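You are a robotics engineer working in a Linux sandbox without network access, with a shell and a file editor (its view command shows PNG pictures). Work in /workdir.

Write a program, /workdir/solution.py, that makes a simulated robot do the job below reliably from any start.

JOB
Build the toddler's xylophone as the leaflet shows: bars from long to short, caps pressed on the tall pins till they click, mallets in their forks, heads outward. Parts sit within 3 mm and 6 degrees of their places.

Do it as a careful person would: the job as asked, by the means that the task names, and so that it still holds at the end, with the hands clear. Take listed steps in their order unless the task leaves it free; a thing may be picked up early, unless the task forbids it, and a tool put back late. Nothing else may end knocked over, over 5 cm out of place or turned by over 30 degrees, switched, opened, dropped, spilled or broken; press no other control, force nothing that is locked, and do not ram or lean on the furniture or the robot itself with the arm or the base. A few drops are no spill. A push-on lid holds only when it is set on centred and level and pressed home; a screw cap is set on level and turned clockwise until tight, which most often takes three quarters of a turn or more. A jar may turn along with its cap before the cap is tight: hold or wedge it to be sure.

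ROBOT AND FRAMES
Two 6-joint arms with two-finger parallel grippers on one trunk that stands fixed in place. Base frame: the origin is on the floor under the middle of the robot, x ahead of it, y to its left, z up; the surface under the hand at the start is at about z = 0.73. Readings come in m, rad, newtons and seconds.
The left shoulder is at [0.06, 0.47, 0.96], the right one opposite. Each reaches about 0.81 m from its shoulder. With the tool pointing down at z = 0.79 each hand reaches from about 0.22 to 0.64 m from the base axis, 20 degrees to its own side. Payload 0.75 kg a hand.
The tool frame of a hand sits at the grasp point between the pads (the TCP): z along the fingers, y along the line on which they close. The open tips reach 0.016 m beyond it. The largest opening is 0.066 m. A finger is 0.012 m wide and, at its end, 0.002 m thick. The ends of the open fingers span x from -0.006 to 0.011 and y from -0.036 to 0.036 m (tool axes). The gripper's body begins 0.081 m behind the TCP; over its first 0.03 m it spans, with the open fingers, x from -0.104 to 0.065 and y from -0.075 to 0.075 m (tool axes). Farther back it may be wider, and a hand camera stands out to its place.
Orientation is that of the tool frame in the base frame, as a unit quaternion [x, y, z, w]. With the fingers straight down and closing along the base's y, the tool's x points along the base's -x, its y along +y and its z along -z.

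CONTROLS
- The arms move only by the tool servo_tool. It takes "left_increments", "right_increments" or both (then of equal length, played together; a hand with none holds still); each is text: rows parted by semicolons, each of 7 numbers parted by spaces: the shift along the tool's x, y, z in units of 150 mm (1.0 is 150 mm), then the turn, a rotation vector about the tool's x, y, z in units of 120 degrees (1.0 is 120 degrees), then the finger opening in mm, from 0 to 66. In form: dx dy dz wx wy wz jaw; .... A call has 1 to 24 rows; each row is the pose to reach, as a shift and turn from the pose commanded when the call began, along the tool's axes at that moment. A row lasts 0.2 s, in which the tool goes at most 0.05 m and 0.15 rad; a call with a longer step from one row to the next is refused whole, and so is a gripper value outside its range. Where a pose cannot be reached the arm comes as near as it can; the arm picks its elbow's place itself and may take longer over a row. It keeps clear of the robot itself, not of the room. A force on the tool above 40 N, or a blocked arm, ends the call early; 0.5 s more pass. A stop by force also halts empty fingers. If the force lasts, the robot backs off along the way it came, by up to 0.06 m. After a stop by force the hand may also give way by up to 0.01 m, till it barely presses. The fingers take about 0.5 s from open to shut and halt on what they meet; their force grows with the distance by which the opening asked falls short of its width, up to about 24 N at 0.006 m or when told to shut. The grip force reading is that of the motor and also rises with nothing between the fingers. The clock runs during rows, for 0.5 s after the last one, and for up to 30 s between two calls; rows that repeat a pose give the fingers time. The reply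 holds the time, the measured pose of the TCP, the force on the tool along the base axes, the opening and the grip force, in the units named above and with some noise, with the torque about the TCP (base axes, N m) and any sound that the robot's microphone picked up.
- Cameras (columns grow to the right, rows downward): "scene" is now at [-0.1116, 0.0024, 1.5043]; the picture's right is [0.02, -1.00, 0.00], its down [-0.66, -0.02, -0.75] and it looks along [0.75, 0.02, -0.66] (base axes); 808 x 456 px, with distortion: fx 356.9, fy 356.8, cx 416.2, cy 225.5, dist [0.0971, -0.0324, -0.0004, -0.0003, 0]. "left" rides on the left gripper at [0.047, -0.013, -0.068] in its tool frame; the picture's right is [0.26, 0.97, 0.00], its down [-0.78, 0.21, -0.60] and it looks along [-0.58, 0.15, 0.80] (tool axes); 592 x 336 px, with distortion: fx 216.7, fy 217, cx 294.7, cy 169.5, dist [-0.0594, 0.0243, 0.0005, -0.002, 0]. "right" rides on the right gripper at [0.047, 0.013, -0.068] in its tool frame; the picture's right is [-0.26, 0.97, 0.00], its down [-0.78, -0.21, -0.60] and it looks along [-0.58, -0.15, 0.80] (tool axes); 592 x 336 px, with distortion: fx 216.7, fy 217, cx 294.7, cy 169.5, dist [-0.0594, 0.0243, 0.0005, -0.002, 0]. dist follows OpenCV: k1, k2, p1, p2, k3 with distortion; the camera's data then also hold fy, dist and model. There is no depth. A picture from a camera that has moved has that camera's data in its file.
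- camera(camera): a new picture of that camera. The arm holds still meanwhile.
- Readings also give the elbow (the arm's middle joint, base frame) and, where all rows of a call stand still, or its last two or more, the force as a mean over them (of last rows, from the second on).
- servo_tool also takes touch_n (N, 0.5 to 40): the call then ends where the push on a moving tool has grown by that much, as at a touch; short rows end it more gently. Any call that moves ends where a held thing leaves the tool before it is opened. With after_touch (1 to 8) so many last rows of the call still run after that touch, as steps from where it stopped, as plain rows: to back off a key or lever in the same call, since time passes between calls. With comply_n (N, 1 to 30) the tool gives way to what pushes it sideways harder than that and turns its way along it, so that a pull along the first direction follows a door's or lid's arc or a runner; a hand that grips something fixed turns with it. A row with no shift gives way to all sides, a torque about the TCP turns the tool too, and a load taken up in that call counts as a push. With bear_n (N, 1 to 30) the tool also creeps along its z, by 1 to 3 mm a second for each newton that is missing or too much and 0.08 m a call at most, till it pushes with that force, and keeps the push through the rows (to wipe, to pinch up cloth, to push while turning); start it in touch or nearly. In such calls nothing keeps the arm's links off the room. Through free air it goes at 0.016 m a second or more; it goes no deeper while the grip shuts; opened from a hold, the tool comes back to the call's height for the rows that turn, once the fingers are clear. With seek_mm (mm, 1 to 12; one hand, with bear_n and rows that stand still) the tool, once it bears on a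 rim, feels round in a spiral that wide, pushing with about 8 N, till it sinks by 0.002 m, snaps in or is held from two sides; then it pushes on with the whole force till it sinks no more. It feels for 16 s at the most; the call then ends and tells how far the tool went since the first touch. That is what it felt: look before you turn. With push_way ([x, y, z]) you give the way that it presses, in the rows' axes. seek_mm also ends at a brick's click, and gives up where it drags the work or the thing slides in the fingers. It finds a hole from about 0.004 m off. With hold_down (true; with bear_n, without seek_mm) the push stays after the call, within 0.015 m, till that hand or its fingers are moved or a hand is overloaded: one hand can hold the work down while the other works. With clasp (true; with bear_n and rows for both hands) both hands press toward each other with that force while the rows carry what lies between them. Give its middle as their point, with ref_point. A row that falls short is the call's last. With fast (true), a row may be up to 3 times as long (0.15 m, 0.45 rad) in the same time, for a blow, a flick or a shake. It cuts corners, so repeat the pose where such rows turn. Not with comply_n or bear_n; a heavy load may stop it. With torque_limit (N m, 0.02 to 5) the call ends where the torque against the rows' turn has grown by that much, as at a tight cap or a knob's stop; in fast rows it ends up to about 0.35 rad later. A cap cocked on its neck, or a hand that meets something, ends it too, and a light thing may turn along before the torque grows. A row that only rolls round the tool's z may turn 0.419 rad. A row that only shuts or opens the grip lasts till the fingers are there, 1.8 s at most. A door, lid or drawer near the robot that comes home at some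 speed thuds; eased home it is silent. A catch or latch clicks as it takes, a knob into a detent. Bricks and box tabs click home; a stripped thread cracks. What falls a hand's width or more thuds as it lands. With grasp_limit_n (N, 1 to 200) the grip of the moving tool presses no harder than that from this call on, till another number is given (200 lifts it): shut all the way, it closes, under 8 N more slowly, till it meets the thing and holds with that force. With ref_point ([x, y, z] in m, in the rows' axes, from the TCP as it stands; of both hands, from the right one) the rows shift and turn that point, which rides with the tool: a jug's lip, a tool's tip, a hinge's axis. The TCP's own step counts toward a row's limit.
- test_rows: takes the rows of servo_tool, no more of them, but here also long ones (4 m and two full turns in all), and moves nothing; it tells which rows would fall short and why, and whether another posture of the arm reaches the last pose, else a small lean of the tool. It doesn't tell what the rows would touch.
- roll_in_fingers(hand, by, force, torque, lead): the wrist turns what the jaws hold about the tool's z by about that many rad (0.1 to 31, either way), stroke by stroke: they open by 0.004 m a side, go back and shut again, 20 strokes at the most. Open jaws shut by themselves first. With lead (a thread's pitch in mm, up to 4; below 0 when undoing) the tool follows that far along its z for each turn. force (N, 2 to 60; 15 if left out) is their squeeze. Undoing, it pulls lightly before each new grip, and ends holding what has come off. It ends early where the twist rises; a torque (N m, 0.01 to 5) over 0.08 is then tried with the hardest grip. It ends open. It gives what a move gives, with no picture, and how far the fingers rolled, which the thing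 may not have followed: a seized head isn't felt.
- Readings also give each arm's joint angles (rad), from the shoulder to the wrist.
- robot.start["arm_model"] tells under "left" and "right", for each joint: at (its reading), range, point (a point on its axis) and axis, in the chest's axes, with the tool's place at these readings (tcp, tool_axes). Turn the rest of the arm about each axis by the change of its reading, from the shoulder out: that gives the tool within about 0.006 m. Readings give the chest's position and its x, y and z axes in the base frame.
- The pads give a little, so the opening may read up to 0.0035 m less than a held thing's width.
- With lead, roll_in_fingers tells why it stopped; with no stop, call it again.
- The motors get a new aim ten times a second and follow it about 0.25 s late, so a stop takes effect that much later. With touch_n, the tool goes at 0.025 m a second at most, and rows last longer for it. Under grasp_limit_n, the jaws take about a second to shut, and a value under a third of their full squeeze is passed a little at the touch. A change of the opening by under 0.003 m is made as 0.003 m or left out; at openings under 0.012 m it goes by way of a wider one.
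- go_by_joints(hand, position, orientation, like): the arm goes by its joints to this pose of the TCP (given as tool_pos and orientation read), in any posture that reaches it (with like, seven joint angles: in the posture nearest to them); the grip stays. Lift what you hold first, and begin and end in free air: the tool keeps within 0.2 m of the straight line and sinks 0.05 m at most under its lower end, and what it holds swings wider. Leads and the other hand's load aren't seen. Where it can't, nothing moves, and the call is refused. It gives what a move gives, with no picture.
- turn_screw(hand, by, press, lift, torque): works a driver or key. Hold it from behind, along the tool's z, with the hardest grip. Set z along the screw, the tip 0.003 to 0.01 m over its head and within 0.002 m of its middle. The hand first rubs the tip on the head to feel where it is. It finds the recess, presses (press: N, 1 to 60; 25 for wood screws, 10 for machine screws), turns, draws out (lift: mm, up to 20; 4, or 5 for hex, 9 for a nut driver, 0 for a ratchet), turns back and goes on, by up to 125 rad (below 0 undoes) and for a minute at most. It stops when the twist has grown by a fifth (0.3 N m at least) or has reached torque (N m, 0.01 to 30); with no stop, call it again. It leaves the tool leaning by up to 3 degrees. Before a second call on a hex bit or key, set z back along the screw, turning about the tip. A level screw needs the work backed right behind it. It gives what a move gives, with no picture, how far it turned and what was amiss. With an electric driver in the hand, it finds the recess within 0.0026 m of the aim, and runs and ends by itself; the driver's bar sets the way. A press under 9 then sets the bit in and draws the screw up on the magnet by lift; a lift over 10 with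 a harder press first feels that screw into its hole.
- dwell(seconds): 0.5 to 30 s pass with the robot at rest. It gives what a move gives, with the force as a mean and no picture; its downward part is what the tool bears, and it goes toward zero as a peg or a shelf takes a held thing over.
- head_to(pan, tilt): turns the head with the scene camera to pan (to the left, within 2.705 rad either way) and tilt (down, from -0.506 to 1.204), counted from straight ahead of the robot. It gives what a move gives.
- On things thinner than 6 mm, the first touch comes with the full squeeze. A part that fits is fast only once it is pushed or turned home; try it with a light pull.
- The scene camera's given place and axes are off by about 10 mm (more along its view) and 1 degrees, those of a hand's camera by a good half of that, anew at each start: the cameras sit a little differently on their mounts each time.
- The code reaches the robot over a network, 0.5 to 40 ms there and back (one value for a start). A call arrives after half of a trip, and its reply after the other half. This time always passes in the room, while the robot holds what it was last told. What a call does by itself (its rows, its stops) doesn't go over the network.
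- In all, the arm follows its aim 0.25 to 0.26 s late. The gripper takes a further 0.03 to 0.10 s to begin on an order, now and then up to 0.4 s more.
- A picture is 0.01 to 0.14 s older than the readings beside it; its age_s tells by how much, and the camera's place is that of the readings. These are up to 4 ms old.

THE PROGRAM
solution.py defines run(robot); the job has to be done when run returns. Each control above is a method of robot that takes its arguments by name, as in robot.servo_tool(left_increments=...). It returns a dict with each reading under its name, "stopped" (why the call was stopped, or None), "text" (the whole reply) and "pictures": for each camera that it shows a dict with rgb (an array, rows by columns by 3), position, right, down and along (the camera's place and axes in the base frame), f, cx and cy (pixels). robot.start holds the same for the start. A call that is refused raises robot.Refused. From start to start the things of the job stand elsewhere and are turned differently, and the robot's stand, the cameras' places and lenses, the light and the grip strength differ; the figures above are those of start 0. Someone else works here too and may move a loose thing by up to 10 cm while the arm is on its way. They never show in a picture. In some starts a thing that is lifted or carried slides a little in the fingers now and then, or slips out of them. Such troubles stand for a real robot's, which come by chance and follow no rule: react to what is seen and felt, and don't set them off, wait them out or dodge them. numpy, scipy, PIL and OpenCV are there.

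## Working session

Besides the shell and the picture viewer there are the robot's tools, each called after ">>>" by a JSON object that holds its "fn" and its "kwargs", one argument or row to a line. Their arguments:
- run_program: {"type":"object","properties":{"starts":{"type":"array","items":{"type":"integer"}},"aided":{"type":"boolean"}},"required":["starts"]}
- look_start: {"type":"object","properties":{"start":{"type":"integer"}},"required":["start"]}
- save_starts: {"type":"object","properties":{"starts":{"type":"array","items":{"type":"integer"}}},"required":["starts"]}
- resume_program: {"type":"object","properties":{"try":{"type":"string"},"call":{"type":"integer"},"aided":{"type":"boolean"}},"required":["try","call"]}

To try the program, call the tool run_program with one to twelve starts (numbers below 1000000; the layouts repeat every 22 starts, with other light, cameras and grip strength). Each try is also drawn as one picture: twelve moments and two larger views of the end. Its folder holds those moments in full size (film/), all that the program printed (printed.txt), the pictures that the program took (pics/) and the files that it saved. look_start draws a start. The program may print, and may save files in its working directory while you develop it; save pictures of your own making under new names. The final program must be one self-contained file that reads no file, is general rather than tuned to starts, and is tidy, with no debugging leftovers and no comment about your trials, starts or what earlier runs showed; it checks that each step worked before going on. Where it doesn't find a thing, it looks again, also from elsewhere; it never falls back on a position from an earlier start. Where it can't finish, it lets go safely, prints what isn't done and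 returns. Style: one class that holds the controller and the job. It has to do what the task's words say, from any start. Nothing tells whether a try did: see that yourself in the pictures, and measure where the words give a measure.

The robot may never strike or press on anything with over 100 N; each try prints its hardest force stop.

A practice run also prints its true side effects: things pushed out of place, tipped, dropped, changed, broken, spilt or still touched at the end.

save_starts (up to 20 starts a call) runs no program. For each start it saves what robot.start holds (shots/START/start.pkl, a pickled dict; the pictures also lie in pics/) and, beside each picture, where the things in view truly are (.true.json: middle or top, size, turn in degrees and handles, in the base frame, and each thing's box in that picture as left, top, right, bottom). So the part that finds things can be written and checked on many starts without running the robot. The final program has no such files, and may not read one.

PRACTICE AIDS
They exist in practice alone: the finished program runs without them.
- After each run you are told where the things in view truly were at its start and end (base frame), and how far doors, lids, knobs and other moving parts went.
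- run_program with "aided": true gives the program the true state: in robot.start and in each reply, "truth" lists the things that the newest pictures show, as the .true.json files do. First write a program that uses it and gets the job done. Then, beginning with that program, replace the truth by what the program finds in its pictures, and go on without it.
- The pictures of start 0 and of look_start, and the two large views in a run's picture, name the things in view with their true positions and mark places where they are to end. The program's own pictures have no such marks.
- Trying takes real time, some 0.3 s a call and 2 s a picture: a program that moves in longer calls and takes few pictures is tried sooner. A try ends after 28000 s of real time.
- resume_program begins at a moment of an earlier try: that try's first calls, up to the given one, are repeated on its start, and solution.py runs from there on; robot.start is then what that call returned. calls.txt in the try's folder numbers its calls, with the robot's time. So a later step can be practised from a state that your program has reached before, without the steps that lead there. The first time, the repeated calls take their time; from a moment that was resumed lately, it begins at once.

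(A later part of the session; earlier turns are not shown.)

```bash
cd /workdir; wc -l src/*; cat src/a_geometry.py src/b_models.py
```

```text
   173 src/a_geometry.py
   329 src/b_models.py
   313 src/c_vision.py
   341 src/d_control.py
   183 src/e_survey.py
   172 src/f_plan.py
   278 src/g_job.py
   120 src/h_run.py
  1909 total
"""Builds the toy xylophone: bars on the pins, caps on the tall pins, mallets in the forks.

The arms' readings are calibrated against the xylophone's frame, and every part is measured
with a hand camera before it is gripped and again in the grip. Lengths are in metres; the
world's axes are those of the robot's base, with z counted from the top of the mat.
"""
from contextlib import suppress
from functools import partial
from itertools import product
from types import SimpleNamespace

import cv2
import numpy as np
from scipy import ndimage
from scipy.spatial.transform import Rotation

MM = 0.001
DEG = np.pi / 180
EX, EY, EZ = np.eye(3)


# ---------------------------------------------------------------- poses

def turn(vector):
    return Rotation.from_rotvec(vector).as_matrix()


def about(axis, angle):
    return turn(np.multiply.outer(angle, axis))


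def pose(rotation, position):
    shape = np.broadcast_shapes(np.shape(rotation)[:-2], np.shape(position)[:-1])
    T = np.zeros(shape + (4, 4))
    T[..., :3, :3], T[..., :3, 3], T[..., 3, 3] = rotation, position, 1
    return T


def shift(x=0.0, y=0.0, z=0.0):
    return pose(np.eye(3), [x, y, z])


def flat(x, y, z, yaw):
    return pose(about(EZ, yaw), [x, y, z])


def heading(T):
    return np.arctan2(T[1, 0], T[0, 0])


def inv(T):
    return np.linalg.inv(T)


def apply(T, points):
    return np.asarray(points) @ np.swapaxes(T[..., :3, :3], -1, -2) + (
        T[:3, 3] if T.ndim == 2 else T[..., None, :3, 3])


def from_twist(x):
    return pose(turn(x[..., 3:]), x[..., :3])


def to_twist(T):
    return np.concatenate([T[..., :3, 3], Rotation.from_matrix(T[..., :3, :3]).as_rotvec()], -1)


def stride(poses):
    """The steps from pose to pose, as shares of what a plain row of the servo may be."""
    steps = to_twist(inv(poses[:-1]) @ poses[1:])
    return np.maximum(length(steps[:, :3]) / 0.05, length(steps[:, 3:]) / 0.15)


def length(v):
    return np.linalg.norm(v, axis=-1)


def unit(v):
    return v / np.maximum(length(v), 1e-12)[..., None]


def grid(*axes):
    """All combinations of the values, one to a row."""
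    return np.stack(np.meshgrid(*axes, indexing="ij"), -1).reshape(-1, len(axes))


def lack(value, ample):
    """A cost that rises from 0 to 1 as the value falls from ample to nothing, and is endless below that."""
    return np.where(value > 0, (1 - np.minimum(value / ample, 1)) ** 2, np.inf)


def spread(millimetres, degrees):
    """Covariance of a pose from its standard deviations."""
    return np.diag(np.r_[np.ones(3) * millimetres * MM, np.ones(3) * degrees * DEG] ** 2)


def spread_in(R, millimetres, degrees):
    """The same in a thing's own axes R, from standard deviations along the outer axes."""
    both = np.kron(np.eye(2), R[:3, :3])
    return both.T @ spread(np.array(millimetres), np.array(degrees)) @ both


def leaning(azimuth, tilt):
    """The tool's axes when it leans by tilt toward azimuth, with its camera on top."""
    return about(EZ, azimuth) @ about(EY, -np.asarray(tilt)) @ np.diag([1.0, -1.0, -1.0])


# ---------------------------------------------------------------- the arms

HANDS = ("left", "right")
SIDE = {"left": 1, "right": -1}
SHOULDER = {"left": np.array([0.06, 0.47, 0.96]), "right": np.array([0.06, -0.47, 0.96])}
UPPER_ARM, FOREARM, HAND_LENGTH = 0.3059, 0.3, 0.2
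JOINT_LOW = np.array([-1.7, -1.0, 0.22, -2.2, 0.25, -3.0])
JOINT_HIGH = np.array([1.7, 1.40, 2.7, 2.2, 2.1, 3.0])
JOINT_SPARE = np.array([0.1, 0.014, 0.12, 0.3, 0.15, 0.04])      # beyond the working range, short of the stops
JOINT_STIFFNESS = np.array([280, 280, 250, 85, 70, 70])          # N m per rad
JOINT_ZERO = np.array([0, 0.1974, -0.1974, 0, 0, 0])
MOUNT = {"left": from_twist(np.r_[0.0474, -0.013, -0.0677, np.radians([-31.15, -23.96, 72.41])]),
         "right": from_twist(np.r_[0.0474, 0.013, -0.0677, np.radians([-25.7, -33.38, 100.81])])}


def joint_signs(hand):
    return np.where([1, 0, 0, 1, 0, 1], -SIDE[hand], 1)


def forward(hand, q):
    """The tool's pose in the base frame. The joints turn about z, y, y, z, y, z in turn."""
    upper = about(EZ, q[..., 0]) @ about(EY, q[..., 1])
    fore = upper @ about(EY, q[..., 2])
    tool = fore @ about(EZ, q[..., 3]) @ about(EY, q[..., 4]) @ about(EZ, q[..., 5])
    reach = UPPER_ARM * upper[..., 2] + FOREARM * fore[..., 2] + HAND_LENGTH * tool[..., 2]
    return pose(tool, SHOULDER[hand] + reach)


def inverse(hand, T):
    """Joint angles for a tool pose, elbow up. Out of reach, the elbow's angle is negative."""
    wrist = T[..., :3, 3] - HAND_LENGTH * T[..., :3, 2] - SHOULDER[hand]
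    waist = np.arctan2(wrist[..., 1], wrist[..., 0])
    cosine = ((wrist ** 2).sum(-1) - UPPER_ARM ** 2 - FOREARM ** 2) / (2 * UPPER_ARM * FOREARM)
    elbow = np.arccos(np.clip(cosine, -1, 1)) - np.maximum(cosine - 1, 0)
    shoulder = (np.arctan2(length(wrist[..., :2]), wrist[..., 2])
                - np.arctan2(FOREARM * np.sin(elbow), UPPER_ARM + FOREARM * np.cos(elbow)))
    R = about(EY, -shoulder - elbow) @ about(EZ, -waist) @ T[..., :3, :3]
    return np.stack([waist, shoulder, elbow, np.arctan2(R[..., 1, 2], R[..., 0, 2]),
                     np.arccos(np.clip(R[..., 2, 2], -1, 1)), np.arctan2(R[..., 2, 1], -R[..., 2, 0])], -1)


def leeway(q):
    """How far the joints are from the ends of their working range."""
    return np.minimum(q - JOINT_LOW, JOINT_HIGH - q).min(-1)


def sagging(q):
    """By how much each joint's trail is scaled: the shoulder's grows with the arm's outreach."""
    scale = np.ones_like(q)
    scale[..., 1] = np.maximum(0.3, (np.sin(q[..., 1]) + np.sin(q[..., 1] + q[..., 2])) / 1.85)
    return scale


def raised(hand, q, height):
    """Joint angles for the tool that much higher, and drawn in a little."""
    T = forward(hand, q)
    inward = unit((SHOULDER[hand] - T[:3, 3]) * [1, 1, 0])
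    above = inverse(hand, shift(*(height * (EZ + 0.25 * inward))) @ T)
    above[5] = q[5] + (above[5] - q[5] + np.pi) % (2 * np.pi) - np.pi
    return np.clip(above, JOINT_LOW, JOINT_HIGH)


def lookout(hand, spot):
    azimuth, tilt, x, y, z = spot
    return pose(leaning(SIDE[hand] * azimuth * DEG, tilt * DEG), [x, SIDE[hand] * y, z])


# ---------------------------------------------------------------- shapes of the things
# The frame's own axes: x away from the robot, y to the left, origin under the plate's middle.

MAT_HEIGHT, TABLE, MAT_BORDER = 0.739, -9 * MM, 7 * MM
PLATE_NEAR, PLATE_FAR, PLATE_HALF_WIDTH = -91.1 * MM, 93 * MM, 185 * MM
PLATE_BOTTOM, PLATE_TOP = 2.2 * MM, 14.2 * MM
BAR_NAMES = ("red", "orange", "yellow", "green", "teal", "blue", "purple", "pink")
BAR_LENGTH = 0.16 * 2 ** (-np.array([0, 2, 4, 5, 7, 9, 11, 12]) / 24)
BAR_WIDTH, BAR_THICKNESS, HOLE_RADIUS = 24 * MM, 11 * MM, 3.5 * MM
HOLE_OFFSET = 0.276 * BAR_LENGTH
SLOT_X, SLOT_Y = 33.4 * MM, (3.5 - np.arange(8)) * 44 * MM
DOT_RADIUS = 8.7 * MM
RAILS = ((70.85 * MM, 0.0435), (-3.93 * MM, -0.0443))        # x at the middle, and slope
RAIL_TOP, RAIL_HALF_LENGTH, FELT_HALF_WIDTH = 32.9 * MM, 175.8 * MM, 6 * MM
BAR_SEAT, TALL_PIN, SHORT_PIN = RAIL_TOP + 6.5 * MM, RAIL_TOP + 22 * MM, RAIL_TOP + 16 * MM
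CAP_RADIUS, CAP_HEIGHT, CAP_SEAT = 8 * MM, 14 * MM, RAIL_TOP + 20 * MM
FORK_X, FORK_Y, FORK_SEAT = -74.5 * MM, (35 * MM, 135 * MM), 15.5 * MM
HEAD_Y, HEAD_RADIUS, HANDLE_RADIUS, HANDLE_LENGTH = 165.3 * MM, 13 * MM, 6.05 * MM, 148 * MM

WOOD = np.array([185.0, 150.0, 100.0])
DOT_COLOURS = np.array([[170, 35, 20], [205, 115, 15], [195, 160, 30], [80, 125, 40],
                        [45, 125, 105], [45, 80, 120], [110, 60, 120], [195, 125, 115]], float)
BAR_HUES = np.array([9, 27.5, 44.4, 88, 167, 208.5, 292, 359])
BAR_SATURATIONS = np.array([0.86, 0.82, 0.71, 0.59, 0.54, 0.42, 0.34, 0.31])
BAR_CHROMAS = np.array([145, 160, 150, 72, 68, 60, 42, 62])


def box(T, half):
    return SimpleNamespace(T=T, half=np.asarray(half, float))


def moved(T, boxes):
    return [box(T @ b.T, b.half) for b in boxes]


TRUNK_PLATE = box(shift(), [0.19, 1, 0.11])


def leaflet_box(mat):
    """The leaflet stands behind the mat's middle and leans back."""
    return box(mat.T @ pose(about(EY, 15 * DEG), [mat.half[0] + 5 * MM, 0, 0]) @ shift(0.03, 0, 0.13), [0.03, 0.19, 0.14])


def fork_boxes(x, y, floor):
    return [box(shift(x, y, floor + 11 * MM), np.array([12.5, 5, 11]) * MM)]


def frame_boxes():
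    boxes = [box(shift(3 * MM, 0, PLATE_TOP / 2), [94 * MM, PLATE_HALF_WIDTH, PLATE_TOP / 2])]
    for x, slope in RAILS:
        boxes.append(box(flat(x, 0, RAIL_TOP / 2, -slope), [7 * MM, RAIL_HALF_LENGTH, RAIL_TOP / 2]))
    for y, offset in zip(SLOT_Y, HOLE_OFFSET):
        for x, top in ((SLOT_X + offset, TALL_PIN), (SLOT_X - offset, SHORT_PIN)):
            boxes.append(box(shift(x, y, (top + RAIL_TOP) / 2), [2.5 * MM, 2.5 * MM, (top - RAIL_TOP) / 2]))
    for y in FORK_Y:
        boxes += fork_boxes(FORK_X, y, PLATE_TOP) + fork_boxes(FORK_X, -y, PLATE_TOP)
    return boxes


def bar_boxes(index):
    return [box(np.eye(4), [BAR_LENGTH[index] / 2, BAR_WIDTH / 2, BAR_THICKNESS / 2])]


def cap_boxes():
    return [box(np.eye(4), [0.9 * CAP_RADIUS, 0.9 * CAP_RADIUS, CAP_HEIGHT / 2])]


def mallet_boxes():
    """The mallet's origin is the middle of its head; the handle points along -x."""
    return [box(np.eye(4), [0.9 * HEAD_RADIUS] * 3),
            box(shift(-HANDLE_LENGTH / 2), [HANDLE_LENGTH / 2, HANDLE_RADIUS, HANDLE_RADIUS])]


def corners_of(boxes):
    return np.array([apply(b.T, grid(*[(-1, 1)] * 3) * b.half) for b in boxes])


def finger_pieces(jaw):
    """The fingers as convex pieces of eight corners each, in the tool's axes, tips first."""
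    # Each cut: z, the x of its lower side, and x and y of its upper inner and outer corner.
    cuts = np.array([[16, -1, 9.1, -0.2, 9.1, 2], [-16, -12.4, 19, 2.5, 15.8, 15.7],
                     [-45, -22.6, 27, 5.5, 21.5, 30], [-72, -27, 27, 10, 24, 36]]) * MM
    rings = np.stack([cuts[:, [1, 3, 0]], cuts[:, [1, 5, 0]], cuts[:, [2, 3, 0]], cuts[:, [4, 5, 0]]], 1) + jaw / 2 * EY
    return np.array([rings[k:k + 2].reshape(8, 3) * [1, side, 1] for k in range(3) for side in (1, -1)])


def body_pieces(hand):
    """The rest of the hand, a little larger than life: rail, motor, wrist, camera and camera block."""
    spans = np.array([[[-30, 30], [-79, 79], [-105, -69]], [[-30, 30], [-28, 28], [-150, -100]],
                      [[-45, 45], [-45, 45], [-240, -140]], [[25, 65], [0, 26 * SIDE[hand]], [-88, -62]],
                      [[-85, -25], [-15, 15], [-145, -115]]]) * MM
    block = box(pose(about(EY, 25 * DEG), np.array([-88, 0, -117]) * MM), np.array([24, 24, 17]) * MM)
    return np.concatenate([[grid(*span) for span in spans], corners_of([block])])


def clearances(pieces, poses, boxes, enough=0.04):
    """For each pose, the least gap between the convex pieces and the boxes (by separating axes)."""
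    back = inv(np.array([b.T for b in boxes]))
    halves = np.array([b.half for b in boxes])
    ends = np.array([(a, a + bit) for bit in (1, 2, 4) for a in range(8) if not a & bit]).T
    gaps = np.full(len(poses), enough)
    for first in range(0, len(poses), 50):
        corners = apply(back @ poses[first:first + 50, None], pieces.reshape(-1, 3))
        corners = corners.reshape(corners.shape[:2] + pieces.shape)
        rough = (np.maximum(corners.min(3), -corners.max(3)) - halves[:, None]).max(-1)
        at, which, piece = np.nonzero(rough < enough)
        near = corners[at, which, piece]
        edges = near[:, ends[1]] - near[:, ends[0]]
        faces = np.cross(edges[:, [0, 3, 4, 7, 0, 3]], edges[:, [4, 7, 8, 11, 8, 11]])
        axes = unit(np.concatenate([faces] + [np.cross(edges, axis) for axis in (EX, EY, EZ)], 1) + 1e-12)
        spans = axes @ np.swapaxes(near, 1, 2)
        fine = np.maximum(spans.min(2), -spans.max(2)) - (abs(axes) * halves[which, None]).sum(-1)
        np.minimum.at(gaps, first + at, np.maximum(fine.max(1, initial=-1), rough[at, which, piece]))
    return gaps


# ---------------------------------------------------------------- outlines for fitting
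# An outline has a row for each point: its place, the edge's direction, the way out of the thing,
# and the mix of colours that grows outward (zeros where any change of colour will do).

def edge(a, b, outward, mix=(0, 0, 0), step=4 * MM):
    a, b = np.asarray(a, float), np.asarray(b, float)
    count = max(2, int(length(b - a) / step))
    points = a + np.outer((np.arange(count) + 0.5) / count, b - a)
    return np.c_[points, np.tile(np.r_[unit(b - a), outward, mix], (count, 1))]


def ring(centre, radius, mix=(0, 0, 0), count=16):
    angle = np.arange(count) * 2 * np.pi / count
    out = np.c_[np.cos(angle), np.sin(angle), 0 * angle]
    return np.c_[centre + radius * out, np.cross(EZ, out), out, np.tile(mix, (count, 1))]


def carried(outline, T):
    rows = (outline.reshape(-1, 4, 3) @ T[:3, :3].T).reshape(-1, 12)
    return np.c_[rows[:, :3] + T[:3, 3], rows[:, 3:9], outline[:, 9:]]


def frame_outline(seated, eye):
    """The frame's edges and dots, with the parts that are on it."""
    rows = [carried(part.outline(apply(inv(part.seat), eye)), part.seat)[::2] for part in seated]
    widening = RAILS[0][1] * PLATE_HALF_WIDTH
    corners = np.array([[PLATE_FAR - widening, -PLATE_HALF_WIDTH, 0], [PLATE_FAR + widening, PLATE_HALF_WIDTH, 0],
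                        [PLATE_NEAR, PLATE_HALF_WIDTH, 0], [PLATE_NEAR, -PLATE_HALF_WIDTH, 0]])
    for a, b in zip(corners, np.roll(corners, -1, 0)):
        rounded, out = 12 * MM * unit(b - a), np.cross(unit(b - a), EZ)
        level = EZ * (PLATE_TOP if (eye - a) @ out < 0 else PLATE_BOTTOM)
        rows.append(edge(a + rounded + level, b - rounded + level, out, (-0.8, -0.2, 0.3)))
    for x, slope in RAILS:
        middle, along = np.array([x, 0, RAIL_TOP]), RAIL_HALF_LENGTH * np.array([slope, 1, 0])
        for side in (1, -1):
            across = side * FELT_HALF_WIDTH * EX
            rows.append(edge(middle + across - along, middle + across + along, side * EX, (0.6, 0.4, 0)))
            end = middle + side * along
            rows.append(edge(end - 4 * MM * EX, end + 4 * MM * EX, side * EY, (0.6, 0.4, 0), 2 * MM))
    for y, colour in zip(SLOT_Y, DOT_COLOURS):
        mix = WOOD - colour
        rows.append(ring([SLOT_X, y, PLATE_TOP], DOT_RADIUS, unit(mix - 0.7 * WOOD * (mix @ WOOD) / (WOOD @ WOOD))))
    return np.vstack(rows)


def finger_outline(jaw, eye):
    rows, lighter = [], (0.5, 0.3, 0.4)
    for side in (1, -1):
        def at(x, y, z):
            return np.array([x * MM, side * (jaw / 2 + y * MM), z * MM])
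        rows.append(edge(at(9.5, 2.67, 14.1), at(14.26, 12.9, -9.6), EX, lighter, 1.3 * MM))
        if side * eye[1] < jaw / 2 - 2 * MM:
            rows.append(edge(at(-1.7, 0.11, 13.2), at(-16.44, 4.22, -27.7), -EX, lighter, 1.8 * MM))
            rows.append(edge(at(7.2, -0.17, 16), at(1.3, -0.17, 16), EZ, lighter, 0.9 * MM))
    return np.vstack(rows)


def bar_outline(index, eye):
    half = np.array([BAR_LENGTH[index], BAR_WIDTH, BAR_THICKNESS]) / 2
    rows = []
    for along, first, second in ((0, 1, 2), (1, 2, 0), (2, 0, 1)):
        for signs in grid((1, -1), (1, -1)):
            out = np.zeros(3)
            out[[first, second]] = signs
            facing = (eye - out * half) * out > 0
            if facing.sum() == 1:
                reach = np.eye(3)[along] * (half - 1.5 * MM)
                rows.append(edge(out * half - reach, out * half + reach, out, step=(3 if along == 0 else 1.5) * MM))
    for end in (1, -1):
        rows.append(ring([end * HOLE_OFFSET[index], 0, np.copysign(half[2], eye[2])], HOLE_RADIUS, count=14))
    return np.vstack(rows)


def turned_outline(eye, profile, count, step):
    """The silhouette of a convex thing that is round about z. The profile gives radii and heights, upward."""
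    radii, heights = np.transpose(profile)
    faces = np.vstack([[0, -1], np.c_[np.diff(heights), -np.diff(radii)], [0, 1]])
    rows = []
    for k, (radius, z) in enumerate(profile):
        rim = ring([0, 0, z], radius, count=count)
        outs = [unit(rim[:, 6:9] * sideways + EZ * upward) for sideways, upward in faces[k:k + 2]]
        rim[:, 6:9] = unit(outs[0] + outs[1])
        rows.append(rim[np.not_equal(*[((eye - rim[:, :3]) * out).sum(1) > 0 for out in outs])])
    if length(eye[:2]) > radii[0]:
        for angle in np.arctan2(eye[1], eye[0]) + np.array([1, -1]) * np.arccos(radii[0] / length(eye[:2])):
            out = np.array([np.cos(angle), np.sin(angle), 0])
            rows.append(edge(radii[0] * out + heights[0] * EZ, radii[0] * out + heights[1] * EZ, out, step=step))
    return np.vstack(rows)


def cap_outline(eye):
    """A cap's hole is at its -z end; the other end is bevelled."""
    half = CAP_HEIGHT / 2
    rows = turned_outline(eye, ((CAP_RADIUS, -half), (CAP_RADIUS, half - 3 * MM), (0.8 * CAP_RADIUS, half)), 48, 2 * MM)
    close_above = length(eye) < 0.1 and unit(eye)[2] > 0.94
    return np.vstack([rows, ring(half * EZ, 0.8 * CAP_RADIUS, count=24)]) if close_above else rows


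def mallet_outline(eye):
    lying = about(EY, -90 * DEG)
    handle = turned_outline(eye @ lying, ((HANDLE_RADIUS, HEAD_RADIUS + 2 * MM), (HANDLE_RADIUS, HANDLE_LENGTH)), 20, 2.5 * MM)
    handle = handle[handle[:, 2] > HEAD_RADIUS + 2.5 * MM]
    red = 0.98 * HEAD_RADIUS
    sine = red / length(eye)
    head = ring([0, 0, red * sine], red * np.sqrt(1 - sine ** 2), (-0.6, 0.8, 0), 48)
    facing = turn(unit(np.cross(EZ, eye)) * np.arccos(unit(eye)[2]))
    return np.vstack([carried(handle, pose(lying, np.zeros(3))), carried(head, pose(facing, np.zeros(3)))])


# ---------------------------------------------------------------- the parts and their places
# A grip is the tool's pose in a part's axes. Each comes with a cost: 0 for the best of them.

PAD = np.array([4, 0, 13.5]) * MM        # the spot between the fingertips that is brought to a part's middle
TIP = np.array([0, 0, 16]) * MM          # the spot with which the shut fingers press
JAW_SPARE = 9 * MM
UPSIDE_DOWN = pose(about(EY, np.pi), np.zeros(3))


def bar_grips():
    along, tilt = grid(np.arange(-35, 46, 10) * MM, np.arange(-55, 56, 5) * DEG).T
    grips = pose(leaning(0 * tilt, tilt), np.outer(along, EX) + 1.5 * MM * EZ) @ shift(*-PAD)
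    return grips, ((along - 5 * MM) / 0.025) ** 2


def cap_grips():
    higher, tilt = grid((0, 3 * MM), np.arange(-180, 180, 5) * DEG).T
    return pose(leaning(0 * tilt, tilt), np.outer(higher * np.sign(np.cos(tilt)), EZ)) @ shift(*-PAD), 1.0 * (higher > 0)


def mallet_grips():
    on_handle = grid(np.arange(-65, -19, 5) * MM, (0, np.pi), np.arange(-55, 56, 5) * DEG)
    on_head = grid([0], np.arange(-90, 91, 6) * DEG, np.arange(-180, 180, 6) * DEG)
    along, azimuth, tilt = np.vstack([on_handle, on_head]).T
    grips = pose(leaning(azimuth, tilt), np.outer(along, EX)) @ shift(*(4 * MM * EZ - PAD))
    pieces = np.concatenate([finger_pieces(2 * HEAD_RADIUS), body_pieces("left"), body_pieces("right")])
    clear = (along < 0) | (clearances(pieces, grips, mallet_boxes()[1:]) > 3 * MM)
    return grips[clear], np.where(along < 0, 0, 1.5)[clear]


def new_part(kind, index=None):
    """A part's pose T is None while it is held or isn't known; its seat is its pose on the frame.

    Its symmetries are the turns that leave it as it is, its rests the ways that it can lie on a level,
    its tumbles the ways that it can have fallen, and its marks the points that have to meet the frame.
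    """
    part = SimpleNamespace(kind=kind, index=index, name=kind, T=None, seat=None, in_hand=None, failures=0, shoves=0)
    yaws = np.arange(0, 360, 15) * DEG
    if kind == "bar":
        part.name, part.boxes, part.outline = BAR_NAMES[index] + " bar", bar_boxes(index), partial(bar_outline, index)
        part.grips, part.costs = bar_grips()
        part.symmetries = pose(about(EZ, [0, np.pi]), np.zeros(3))
        part.rests = pose(about(EZ, yaws[:12]), EZ * BAR_THICKNESS / 2)
        part.tumbles = about(EX, np.arange(-75, 91, 15) * DEG)
        part.marks = np.array([[end * HOLE_OFFSET[index], 0, -BAR_THICKNESS / 2] for end in (1, -1)])
    elif kind == "cap":
        part.boxes, part.outline = cap_boxes(), cap_outline
        part.grips, part.costs = cap_grips()
        part.symmetries = pose(about(EZ, yaws), np.zeros(3))
        part.rests = np.concatenate([[shift(z=CAP_HEIGHT / 2)], pose(about(EZ, yaws) @ about(EY, 90 * DEG), EZ * CAP_RADIUS)])
        part.tumbles = part.rests[[0, *range(1, 25, 2)], :3, :3]
        part.marks = np.array([[0, 0, -CAP_HEIGHT / 2]])
    else:
        part.boxes, part.outline = mallet_boxes(), mallet_outline
        part.grips, part.costs = mallet_grips()
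        part.symmetries = pose(about(EX, np.arange(0, 360, 6) * DEG), np.zeros(3))
        part.rests = pose(about(EZ, yaws) @ about(EY, (HANDLE_RADIUS - HEAD_RADIUS) / HANDLE_LENGTH), EZ * HEAD_RADIUS)
        part.tumbles = [np.eye(3)]
        part.marks = np.array([[y - HEAD_Y, 0, 0] for y in FORK_Y])
    return part


def width_in(part, grip):
    """How wide the fingers have to be to pass the part."""
    if part.kind == "mallet":
        return 2 * np.where(apply(grip, [PAD])[..., 0, 0] > -HEAD_RADIUS, HEAD_RADIUS, HANDLE_RADIUS)
    if part.kind == "cap":
        return np.full(grip.shape[:-2], 2 * CAP_RADIUS)
    skew = np.round(np.arcsin(abs(grip[..., 0, 1])) / (6 * DEG)) * 6 * DEG
    return BAR_WIDTH / np.cos(skew) + 26 * MM * np.tan(skew)


def askew(tools, skew):
    """The tool's poses with the fingertips levelled and turned about the vertical."""
    across = tools[..., :3, 1]
    middle = apply(tools, [PAD])[..., 0, :] - 11 * MM * tools[..., :3, 2] * [1, 1, 0]
    swing = about(EZ, skew) @ turn(np.cross(across, unit(across * [1, 1, 0])))
    return pose(swing, middle) @ pose(np.eye(3), -middle) @ tools


def pushed(T, spot, way, radius):
    """The poses through which a thing of that radius slides from T when a finger takes a spot of it along the way."""
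    poses = [T]
    for touch in np.linspace(spot, spot + way, 12, endpoint=False):
        arm = (touch - poses[-1][:3, 3]) * [1, 1, 0]
        swing = np.cross(arm, way / 12)[2] / (radius ** 2 + arm @ arm)
        poses.append(flat(*(touch + way / 12), swing) @ shift(*-touch) @ poses[-1])
    return poses[1:]


def new_places():
    """The places on the frame in the order of the leaflet."""
    def place(kind, index, name, seat):
        return SimpleNamespace(kind=kind, index=index, name=name, seat=seat, part=None, clicked=False, done=False)

    bars = [place("bar", k, f"the {name} bar", shift(SLOT_X, SLOT_Y[k], BAR_SEAT))
            for k, name in enumerate(BAR_NAMES)]
    caps = [place("cap", k, f"the {name} bar's cap", shift(SLOT_X + HOLE_OFFSET[k], SLOT_Y[k], CAP_SEAT))
            for k, name in enumerate(BAR_NAMES)]
    mallets = [place("mallet", None, f"the {hand} mallet", flat(FORK_X, side * HEAD_Y, PLATE_TOP + FORK_SEAT, side * np.pi / 2))
               for hand, side in SIDE.items()]
    return bars + caps + mallets
```

```bash
cd /workdir; cat src/c_vision.py
```

```text
# ---------------------------------------------------------------- pictures

def make_view(picture, T, balance):
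    """A picture with its lens and the camera's pose T; `free` marks what the hand doesn't hide."""
    image = picture["rgb"].astype(np.float32) * np.float32(balance)
    return SimpleNamespace(image=image, T=T, free=np.ones(image.shape[:2], np.uint8),
                           focal=np.array([picture["f"], picture["fy"]]),
                           centre=np.array([picture["cx"], picture["cy"]]), lens=picture["dist"])


def project(view, points):
    """Pixels of points given in the camera's axes."""
    depth = np.maximum(points[..., 2], 1e-4)
    x, y = points[..., 0] / depth, points[..., 1] / depth
    r = np.minimum(x * x + y * y, 4)
    k1, k2, p1, p2, k3 = view.lens
    gain = 1 + r * (k1 + r * (k2 + r * k3))
    bent = np.stack([x * gain + 2 * p1 * x * y + p2 * (r + 2 * x * x),
                     y * gain + p1 * (r + 2 * y * y) + 2 * p2 * x * y], -1)
    return np.clip(bent * view.focal + view.centre, -1e4, 1e4)


def pixels_of(view, points):
    return project(view, apply(inv(view.T), points))


def on_level(view, pixels, height):
    """The points at that height which the pixels show."""
    normalized = (np.float64(pixels).reshape(-1, 1, 2) - view.centre) / view.focal
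    rays = cv2.undistortPoints(normalized, np.eye(3), np.asarray(view.lens))[:, 0]
    rays = np.c_[rays, np.ones(len(rays))] @ view.T[:3, :3].T
    return view.T[:3, 3] + rays * ((height - view.T[2, 3]) / np.minimum(rays[:, 2], -0.02))[:, None]


def sample(image, pixels, smooth=cv2.INTER_CUBIC):
    if not pixels.size:
        return np.zeros(pixels.shape[:-1] + image.shape[2:], image.dtype)
    rows = np.float32(pixels).reshape(-1, pixels.shape[-2], 2)
    values = cv2.remap(image, rows, None, smooth, borderMode=cv2.BORDER_REPLICATE)
    return values.reshape(pixels.shape[:-1] + image.shape[2:])


def in_sight(view, pixels):
    size = np.array(view.free.shape[::-1])
    inside = ((pixels > 3) & (pixels < size - 4)).all(-1)
    return inside & (sample(view.free, pixels, cv2.INTER_NEAREST) > 0)


def hide(view, corners, margin=3):
    """Marks the convex thing with these corners, in the camera's axes, as being in the way."""
    points = corners[:, None] + (corners - corners[:, None]) * np.linspace(0, 0.5, 9)[:, None, None, None]
    points = points.reshape(-1, 3)
    points = points[length(points[:, :2]) < 2.5 * points[:, 2]]
    if len(points) > 2:
        outline = cv2.convexHull(np.int32(np.round(project(view, points))))
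        cv2.fillConvexPoly(view.free, outline, 0)
        cv2.polylines(view.free, [outline], True, 0, 2 * margin)


def shadowed(points, eye, boxes):
    """Which points lie behind one of the boxes, seen from the eye."""
    if not boxes:
        return np.zeros(len(points), bool)
    back = inv(np.array([b.T for b in boxes]))
    half = np.array([b.half for b in boxes])[:, None] + MM
    start = apply(back, points)
    ray = unit(apply(back, eye[None]) - start) + 1e-9
    first, second = (-half - start) / ray, (half - start) / ray
    enter, leave = np.minimum(first, second).max(-1), np.maximum(first, second).min(-1)
    return ((enter < leave) & (leave > 3 * MM)).any(0)


def traced(view, outline, T, boxes):
    """The outline's rows that no box hides, with their pixels and outward normals."""
    to_camera = inv(view.T) @ T
    rows = outline(inv(to_camera)[:3, 3])
    rows = rows[~shadowed(apply(T, rows[:, :3]), view.T[:3, 3], boxes)]
    pixels = project(view, apply(to_camera, rows[:, :3]))
    along, out = (project(view, apply(to_camera, rows[:, :3] + 1e-4 * rows[:, k:k + 3])) - pixels for k in (3, 6))
    normals = unit(along)[:, ::-1] * [1, -1]
    return rows, pixels, normals * np.where((normals * out).sum(1) < 0, -1, 1)[:, None]


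def steepness(change, mixes):
    return np.where(mixes.any(-1), (change * mixes).sum(-1), length(change) * 0.7)


def find_edges(image, pixels, normals, mixes, reach):
    """Looks along each normal for the nearest strong edge: its offset in pixels, and if there is one."""
    steps = np.arange(-reach - 1.5, reach + 1.51, 0.25)
    line = pixels[:, None] + normals[:, None] * steps[:, None]
    profile = np.mean([sample(image, line + k * normals[:, None, ::-1] * [1, -1]) for k in (-0.8, 0, 0.8)], 0)
    slope = ndimage.gaussian_filter1d(profile, 2, axis=1, order=1) * 4
    strength = steepness(slope, mixes[:, None])
    peak = (strength[:, 5:-5] >= strength[:, 4:-6]) & (strength[:, 5:-5] >= strength[:, 6:-4])
    weighted = strength[:, 5:-5] * peak * np.exp(-0.5 * (steps[5:-5] / reach) ** 2)
    best, each = np.argmax(weighted, 1) + 5, np.arange(len(pixels))
    before, top, after = (strength[each, best + k] for k in (-1, 0, 1))
    offsets = steps[best] + 0.25 * np.clip(0.5 * (before - after) / (before - 2 * top + after - 1e-9), -1, 1)
    return offsets, (weighted.max(1) > 0) & (top > 5)


def fit_outline(views, outline, expected, covariance, reaches, start=None, boxes=()):
    """Moves a thing's pose till its outline lies on the edges in the views.

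    The covariance, in the thing's own axes, tells how far it may be from the expected pose.
    The result has the pose, its covariance, the number and share of the points that agree,
    and the strain: the squared distance from the expected pose in standard deviations.
    """
    T = expected if start is None else start
    prior = inv(covariance)
    information, count, total = prior, 0, 1
    for reach in reaches:
        slopes, offsets, total = [np.zeros((0, 6))], [np.zeros(0)], 0
        for view in views:
            rows, pixels, normals = traced(view, outline, T, boxes)
            keep = in_sight(view, pixels)
            if keep.sum() < 3:
                continue
            rows, pixels, normals = rows[keep], pixels[keep], normals[keep]
            offset, found = find_edges(view.image, pixels, normals, rows[:, 9:], reach)
            to_camera = inv(view.T) @ T
            pull = np.stack([((project(view, apply(to_camera, rows[:, :3] + 1e-5 * axis)) - pixels) * normals).sum(1)
                             for axis in (EX, EY, EZ)], -1) / 1e-5
            slopes.append(np.c_[pull, np.cross(rows[:, :3], pull)][found])
            offsets.append(offset[found])
            total += len(rows)
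        slopes, offsets = np.vstack(slopes), np.concatenate(offsets)
        astray, step = to_twist(inv(expected) @ T), np.zeros(6)
        for scale in (2, 1, 0.5, 0.3, 0.3):
            weights = 1 / (1 + ((offsets - slopes @ step) / (scale * reach)) ** 2) / (0.3 + 0.2 * reach) ** 2
            information = slopes.T @ (slopes * weights[:, None]) + prior
            step = np.linalg.solve(information, slopes.T @ (weights * offsets) - prior @ astray)
        T = T @ from_twist(step)
        count = int((abs(offsets - slopes @ step) < 0.7).sum())
    return SimpleNamespace(T=T, covariance=inv(information), count=count, share=count / max(total, 1),
                           strain=(astray + step) @ prior @ (astray + step))


def best_placements(views, outline, candidates, count=1, blur=2.5):
    """Of poses that are turned much alike, those that lay the outline on the strongest edges."""
    scores = np.zeros(len(candidates))
    for view in views:
        rows, _, normals = traced(view, outline, candidates[len(candidates) // 2], ())
        every = max(1, len(rows) // 120)
        rows, across = rows[::every], blur * normals[::every]
        soft = cv2.GaussianBlur(view.image, (0, 0), blur)
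        for first in range(0, len(candidates), 4000):
            pixels = project(view, apply(inv(view.T) @ candidates[first:first + 4000], rows[:, :3]))
            rise = sample(soft, pixels + across, cv2.INTER_LINEAR) - sample(soft, pixels - across, cv2.INTER_LINEAR)
            strength = np.sqrt(np.clip(steepness(rise, rows[:, 9:]), 0, 60))
            scores[first:first + 4000] += (strength * in_sight(view, pixels)).sum(1)
    best = []
    for _ in range(count):
        best.append(candidates[np.argmax(scores)])
        scores[length(candidates[:, :3, 3] - best[-1][:3, 3]) < 0.02] = 0
    return best


# ---------------------------------------------------------------- finding the parts

def colouring(rgb):
    """Hue in degrees, chroma and saturation."""
    red, green, blue = np.moveaxis(rgb, -1, 0)
    first, second = red - (green + blue) / 2, 0.866 * (green - blue)
    return np.degrees(np.arctan2(second, first)), np.hypot(first, second), 1 - rgb.min(-1) / (rgb.max(-1) + 1)


def hue_gap(first, second):
    return abs((first - second + 180) % 360 - 180)


def colour_at(view, points):
    """The middling colour of those of the points that are in sight, or None."""
    pixels = pixels_of(view, points)
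    pixels = pixels[in_sight(view, pixels)]
    return np.median(sample(view.image, pixels, cv2.INTER_LINEAR), 0) if len(pixels) > 2 else None


def patches(view, mask, height):
    """The patches of a mask, laid on a level: middle, heading, length, width and area of each."""
    mask = cv2.morphologyEx(np.uint8(mask) & view.free, cv2.MORPH_OPEN, np.ones((3, 3), np.uint8))
    for contour in cv2.findContours(mask, cv2.RETR_EXTERNAL, cv2.CHAIN_APPROX_SIMPLE)[0]:
        if cv2.contourArea(contour) > 20:
            points = np.float32(on_level(view, contour, height)[:, :2] / MM)
            middle, sides, angle = cv2.minAreaRect(points)
            if length(np.array(middle) * MM - view.T[:2, 3]) < 1.7 * (view.T[2, 3] - height):
                yield SimpleNamespace(middle=np.array(middle) * MM, heading=(angle + 90 * (sides[1] > sides[0])) * DEG,
                                      long=max(sides) * MM, wide=min(sides) * MM, area=cv2.contourArea(points) * MM ** 2)


def bar_named(view, index, T):
    """Tells whether the face that a bar at T would show has that bar's colour."""
    eye = apply(inv(T), view.T[:3, 3])
    face = grid(np.linspace(-0.45, 0.45, 24) * BAR_LENGTH[index], (-7 * MM, 7 * MM), [np.copysign(5 * MM, eye[2])])
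    colour = colour_at(view, apply(T, face))
    if colour is None:
        return False
    hue, chroma, saturation = colouring(colour)
    gaps = np.hypot(hue_gap(hue, BAR_HUES) / 12, (saturation - BAR_SATURATIONS) / 0.3)
    return gaps.argmin() == index and gaps.min() < 2.5 and chroma > 0.45 * BAR_CHROMAS[index]


def bar_guesses(view, index, floor):
    """Poses where patches of the bar's colour and shape lie, best first."""
    hue, chroma, _ = view.colours
    near = hue_gap(hue, BAR_HUES[index]) < (11, 8, 9, 30, 22, 16, 35, 18)[index]
    guesses, full = [], BAR_LENGTH[index]
    for level in (1.1, 0.9, 0.72, 0.55, 0.4):
        for patch in patches(view, near & (chroma > level * BAR_CHROMAS[index]), BAR_THICKNESS):
            if 0.04 < patch.long < full + 0.025 and 0.016 < patch.wide < 0.045 and patch.area > 0.6 * patch.long * patch.wide:
                guesses.append((abs(patch.long - full) / 3 + abs(patch.wide - BAR_WIDTH), patch))
    taken = []
    for _, patch in sorted(guesses, key=lambda guess: guess[0]):
        if all(length(patch.middle - other) > 0.025 for other in taken):
            taken.append(patch.middle)
            height = floor(patch.middle) + BAR_THICKNESS
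            top = on_level(view, pixels_of(view, np.r_[patch.middle, BAR_THICKNESS]), height)[0]
            slack = max(full - patch.long, 0) / 2 + 6 * MM
            moves = grid(np.arange(-slack, slack, 1.5 * MM), np.arange(-6, 7, 1.5) * MM, np.arange(-4, 5, 2) * DEG)
            around = flat(*top[:2], height - BAR_THICKNESS / 2, patch.heading) @ pose(about(EZ, moves[:, 2]), moves * [1, 1, 0])
            yield best_placements([view], partial(bar_outline, index), around, blur=1.3)[0]


def cap_coloured(view, T):
    """Tells whether a cap at T would be whitish, and stand out from what is round it."""
    across = ring(np.zeros(3), 1, count=16)[:, :3] @ view.T[:3, :3].T
    inside = colour_at(view, T[:3, 3] + 5 * MM * across)
    pixels = pixels_of(view, T[:3, 3] + 15 * MM * across)
    if inside is None or not (inside[2] > 0.7 * inside[1] > 60 and 0.82 * inside[0] < inside[1] < 1.1 * inside[0]):
        return False
    return (length(sample(view.image, pixels, cv2.INTER_LINEAR) - inside) > 25).mean() > 0.7


def cap_guesses(view, floor):
    """Places of whitish spots of a cap's size."""
    white, taken = view.smooth.min(-1), []
    pale = view.colours[2] < 0.33
    for level in (95, 120, 145, 170):
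        for patch in patches(view, pale & (white > level), CAP_HEIGHT / 2):
            if 9 * MM < patch.wide < 24 * MM and patch.long < 40 * MM and all(length(patch.middle - other) > 0.012 for other in taken):
                taken.append(patch.middle)
                seen = pixels_of(view, np.r_[patch.middle, CAP_HEIGHT / 2])
                yield on_level(view, seen, floor(patch.middle) + CAP_HEIGHT / 2)[0]


def hole_shown(view, T):
    """Looks at the end of a cap that faces the camera: is its middle darker than all of its rim? None if it can't be seen."""
    eye = apply(inv(T), view.T[:3, 3])
    middle = np.copysign(CAP_HEIGHT / 2, eye[2]) * EZ
    if abs(unit(eye - middle)[2]) < 0.35 or not in_sight(view, pixels_of(view, apply(T, [middle])))[0]:
        return None
    inner, rim = (sample(view.image, pixels_of(view, apply(T, points))).sum(-1)
                  for points in (middle + grid(*[np.arange(-2, 2.1, 0.5) * MM] * 2, [0]), ring(middle, 5 * MM)[:, :3]))
    return bool(inner.min() < 0.78 * np.sort(rim)[1])


def cap_upset(view, T):
    """Tells whether the end of a cap that faces the camera shows it to be the other way round."""
    hole = hole_shown(view, T)
    return hole is not None and hole == (apply(inv(T), view.T[:3, 3])[2] > 0)


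def mallet_guesses(view, floor):
    """Poses of mallets with their heads at round red patches."""
    hue, chroma, saturation = view.colours
    for patch in patches(view, (hue_gap(hue, 6) < 13) & (saturation > 0.5) & (chroma > 45), FORK_SEAT):
        if 16 * MM < patch.wide < 36 * MM and patch.long < 50 * MM:
            height = floor(patch.middle) + FORK_SEAT
            head = on_level(view, pixels_of(view, np.r_[patch.middle, FORK_SEAT]), height)[0]
            turned = pose(about(EZ, np.arange(0, 360, 1.5) * DEG), head)
            pixels = project(view, apply(inv(view.T) @ turned, grid(-np.arange(0.02, 0.14, 0.005), (0, 0.011, -0.011), [0])))
            warmth = (sample(view.smooth, pixels, cv2.INTER_LINEAR) @ [1, 0.5, -1]).reshape(len(turned), -1, 3)
            ridge = np.clip(warmth[..., 0] - warmth[..., 1:].max(-1), -10, 40) * in_sight(view, pixels)[:, ::3]
            yield turned[ridge.sum(1).argmax()]


def mallet_coloured(view, T):
    colour = colour_at(view, T[:3, 3] + ring(np.zeros(3), 7 * MM)[:, :3] @ view.T[:3, :3].T)
    return colour is None or bool(hue_gap(colouring(colour)[0], 6) < 15 and colouring(colour)[2] > 0.4)


def looks_like(view, part, T):
    if part.kind == "bar":
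        return bar_named(view, part.index, T)
    return cap_coloured(view, T) if part.kind == "cap" else mallet_coloured(view, T)


def guesses_for(view, part, floor):
    if not hasattr(view, "colours"):
        view.smooth = cv2.GaussianBlur(view.image, (0, 0), 1)
        view.colours = colouring(view.smooth)
    if part.kind == "bar":
        return bar_guesses(view, part.index, floor)
    return (shift(*spot) for spot in cap_guesses(view, floor)) if part.kind == "cap" else mallet_guesses(view, floor)


def top_view(views, spots):
    """The middling colour that the views show at each spot of a level; zero where none shows it."""
    layers = []
    for view in views:
        pixels = pixels_of(view, spots.reshape(-1, 3)).reshape(spots.shape[:-1] + (2,))
        seen = in_sight(view, pixels) & (length(spots[..., :2] - view.T[:2, 3]) < 1.4 * view.T[2, 3])
        layers.append(np.ma.array(sample(view.image, pixels, cv2.INTER_LINEAR), mask=np.repeat(~seen[..., None], 3, -1)))
    return np.ma.median(np.ma.stack(layers), 0).filled(0)


def box_round(points, low, high):
    """The least upright box round the points, with its x nearest to the world's."""
    middle, sides, angle = cv2.minAreaRect(np.float32(points[:, :2]))
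    quarters = int(round(angle / 90))
    return box(flat(*middle, (low + high) / 2, (angle - 90 * quarters) * DEG), np.r_[np.roll(sides, quarters), high - low] / 2)
```

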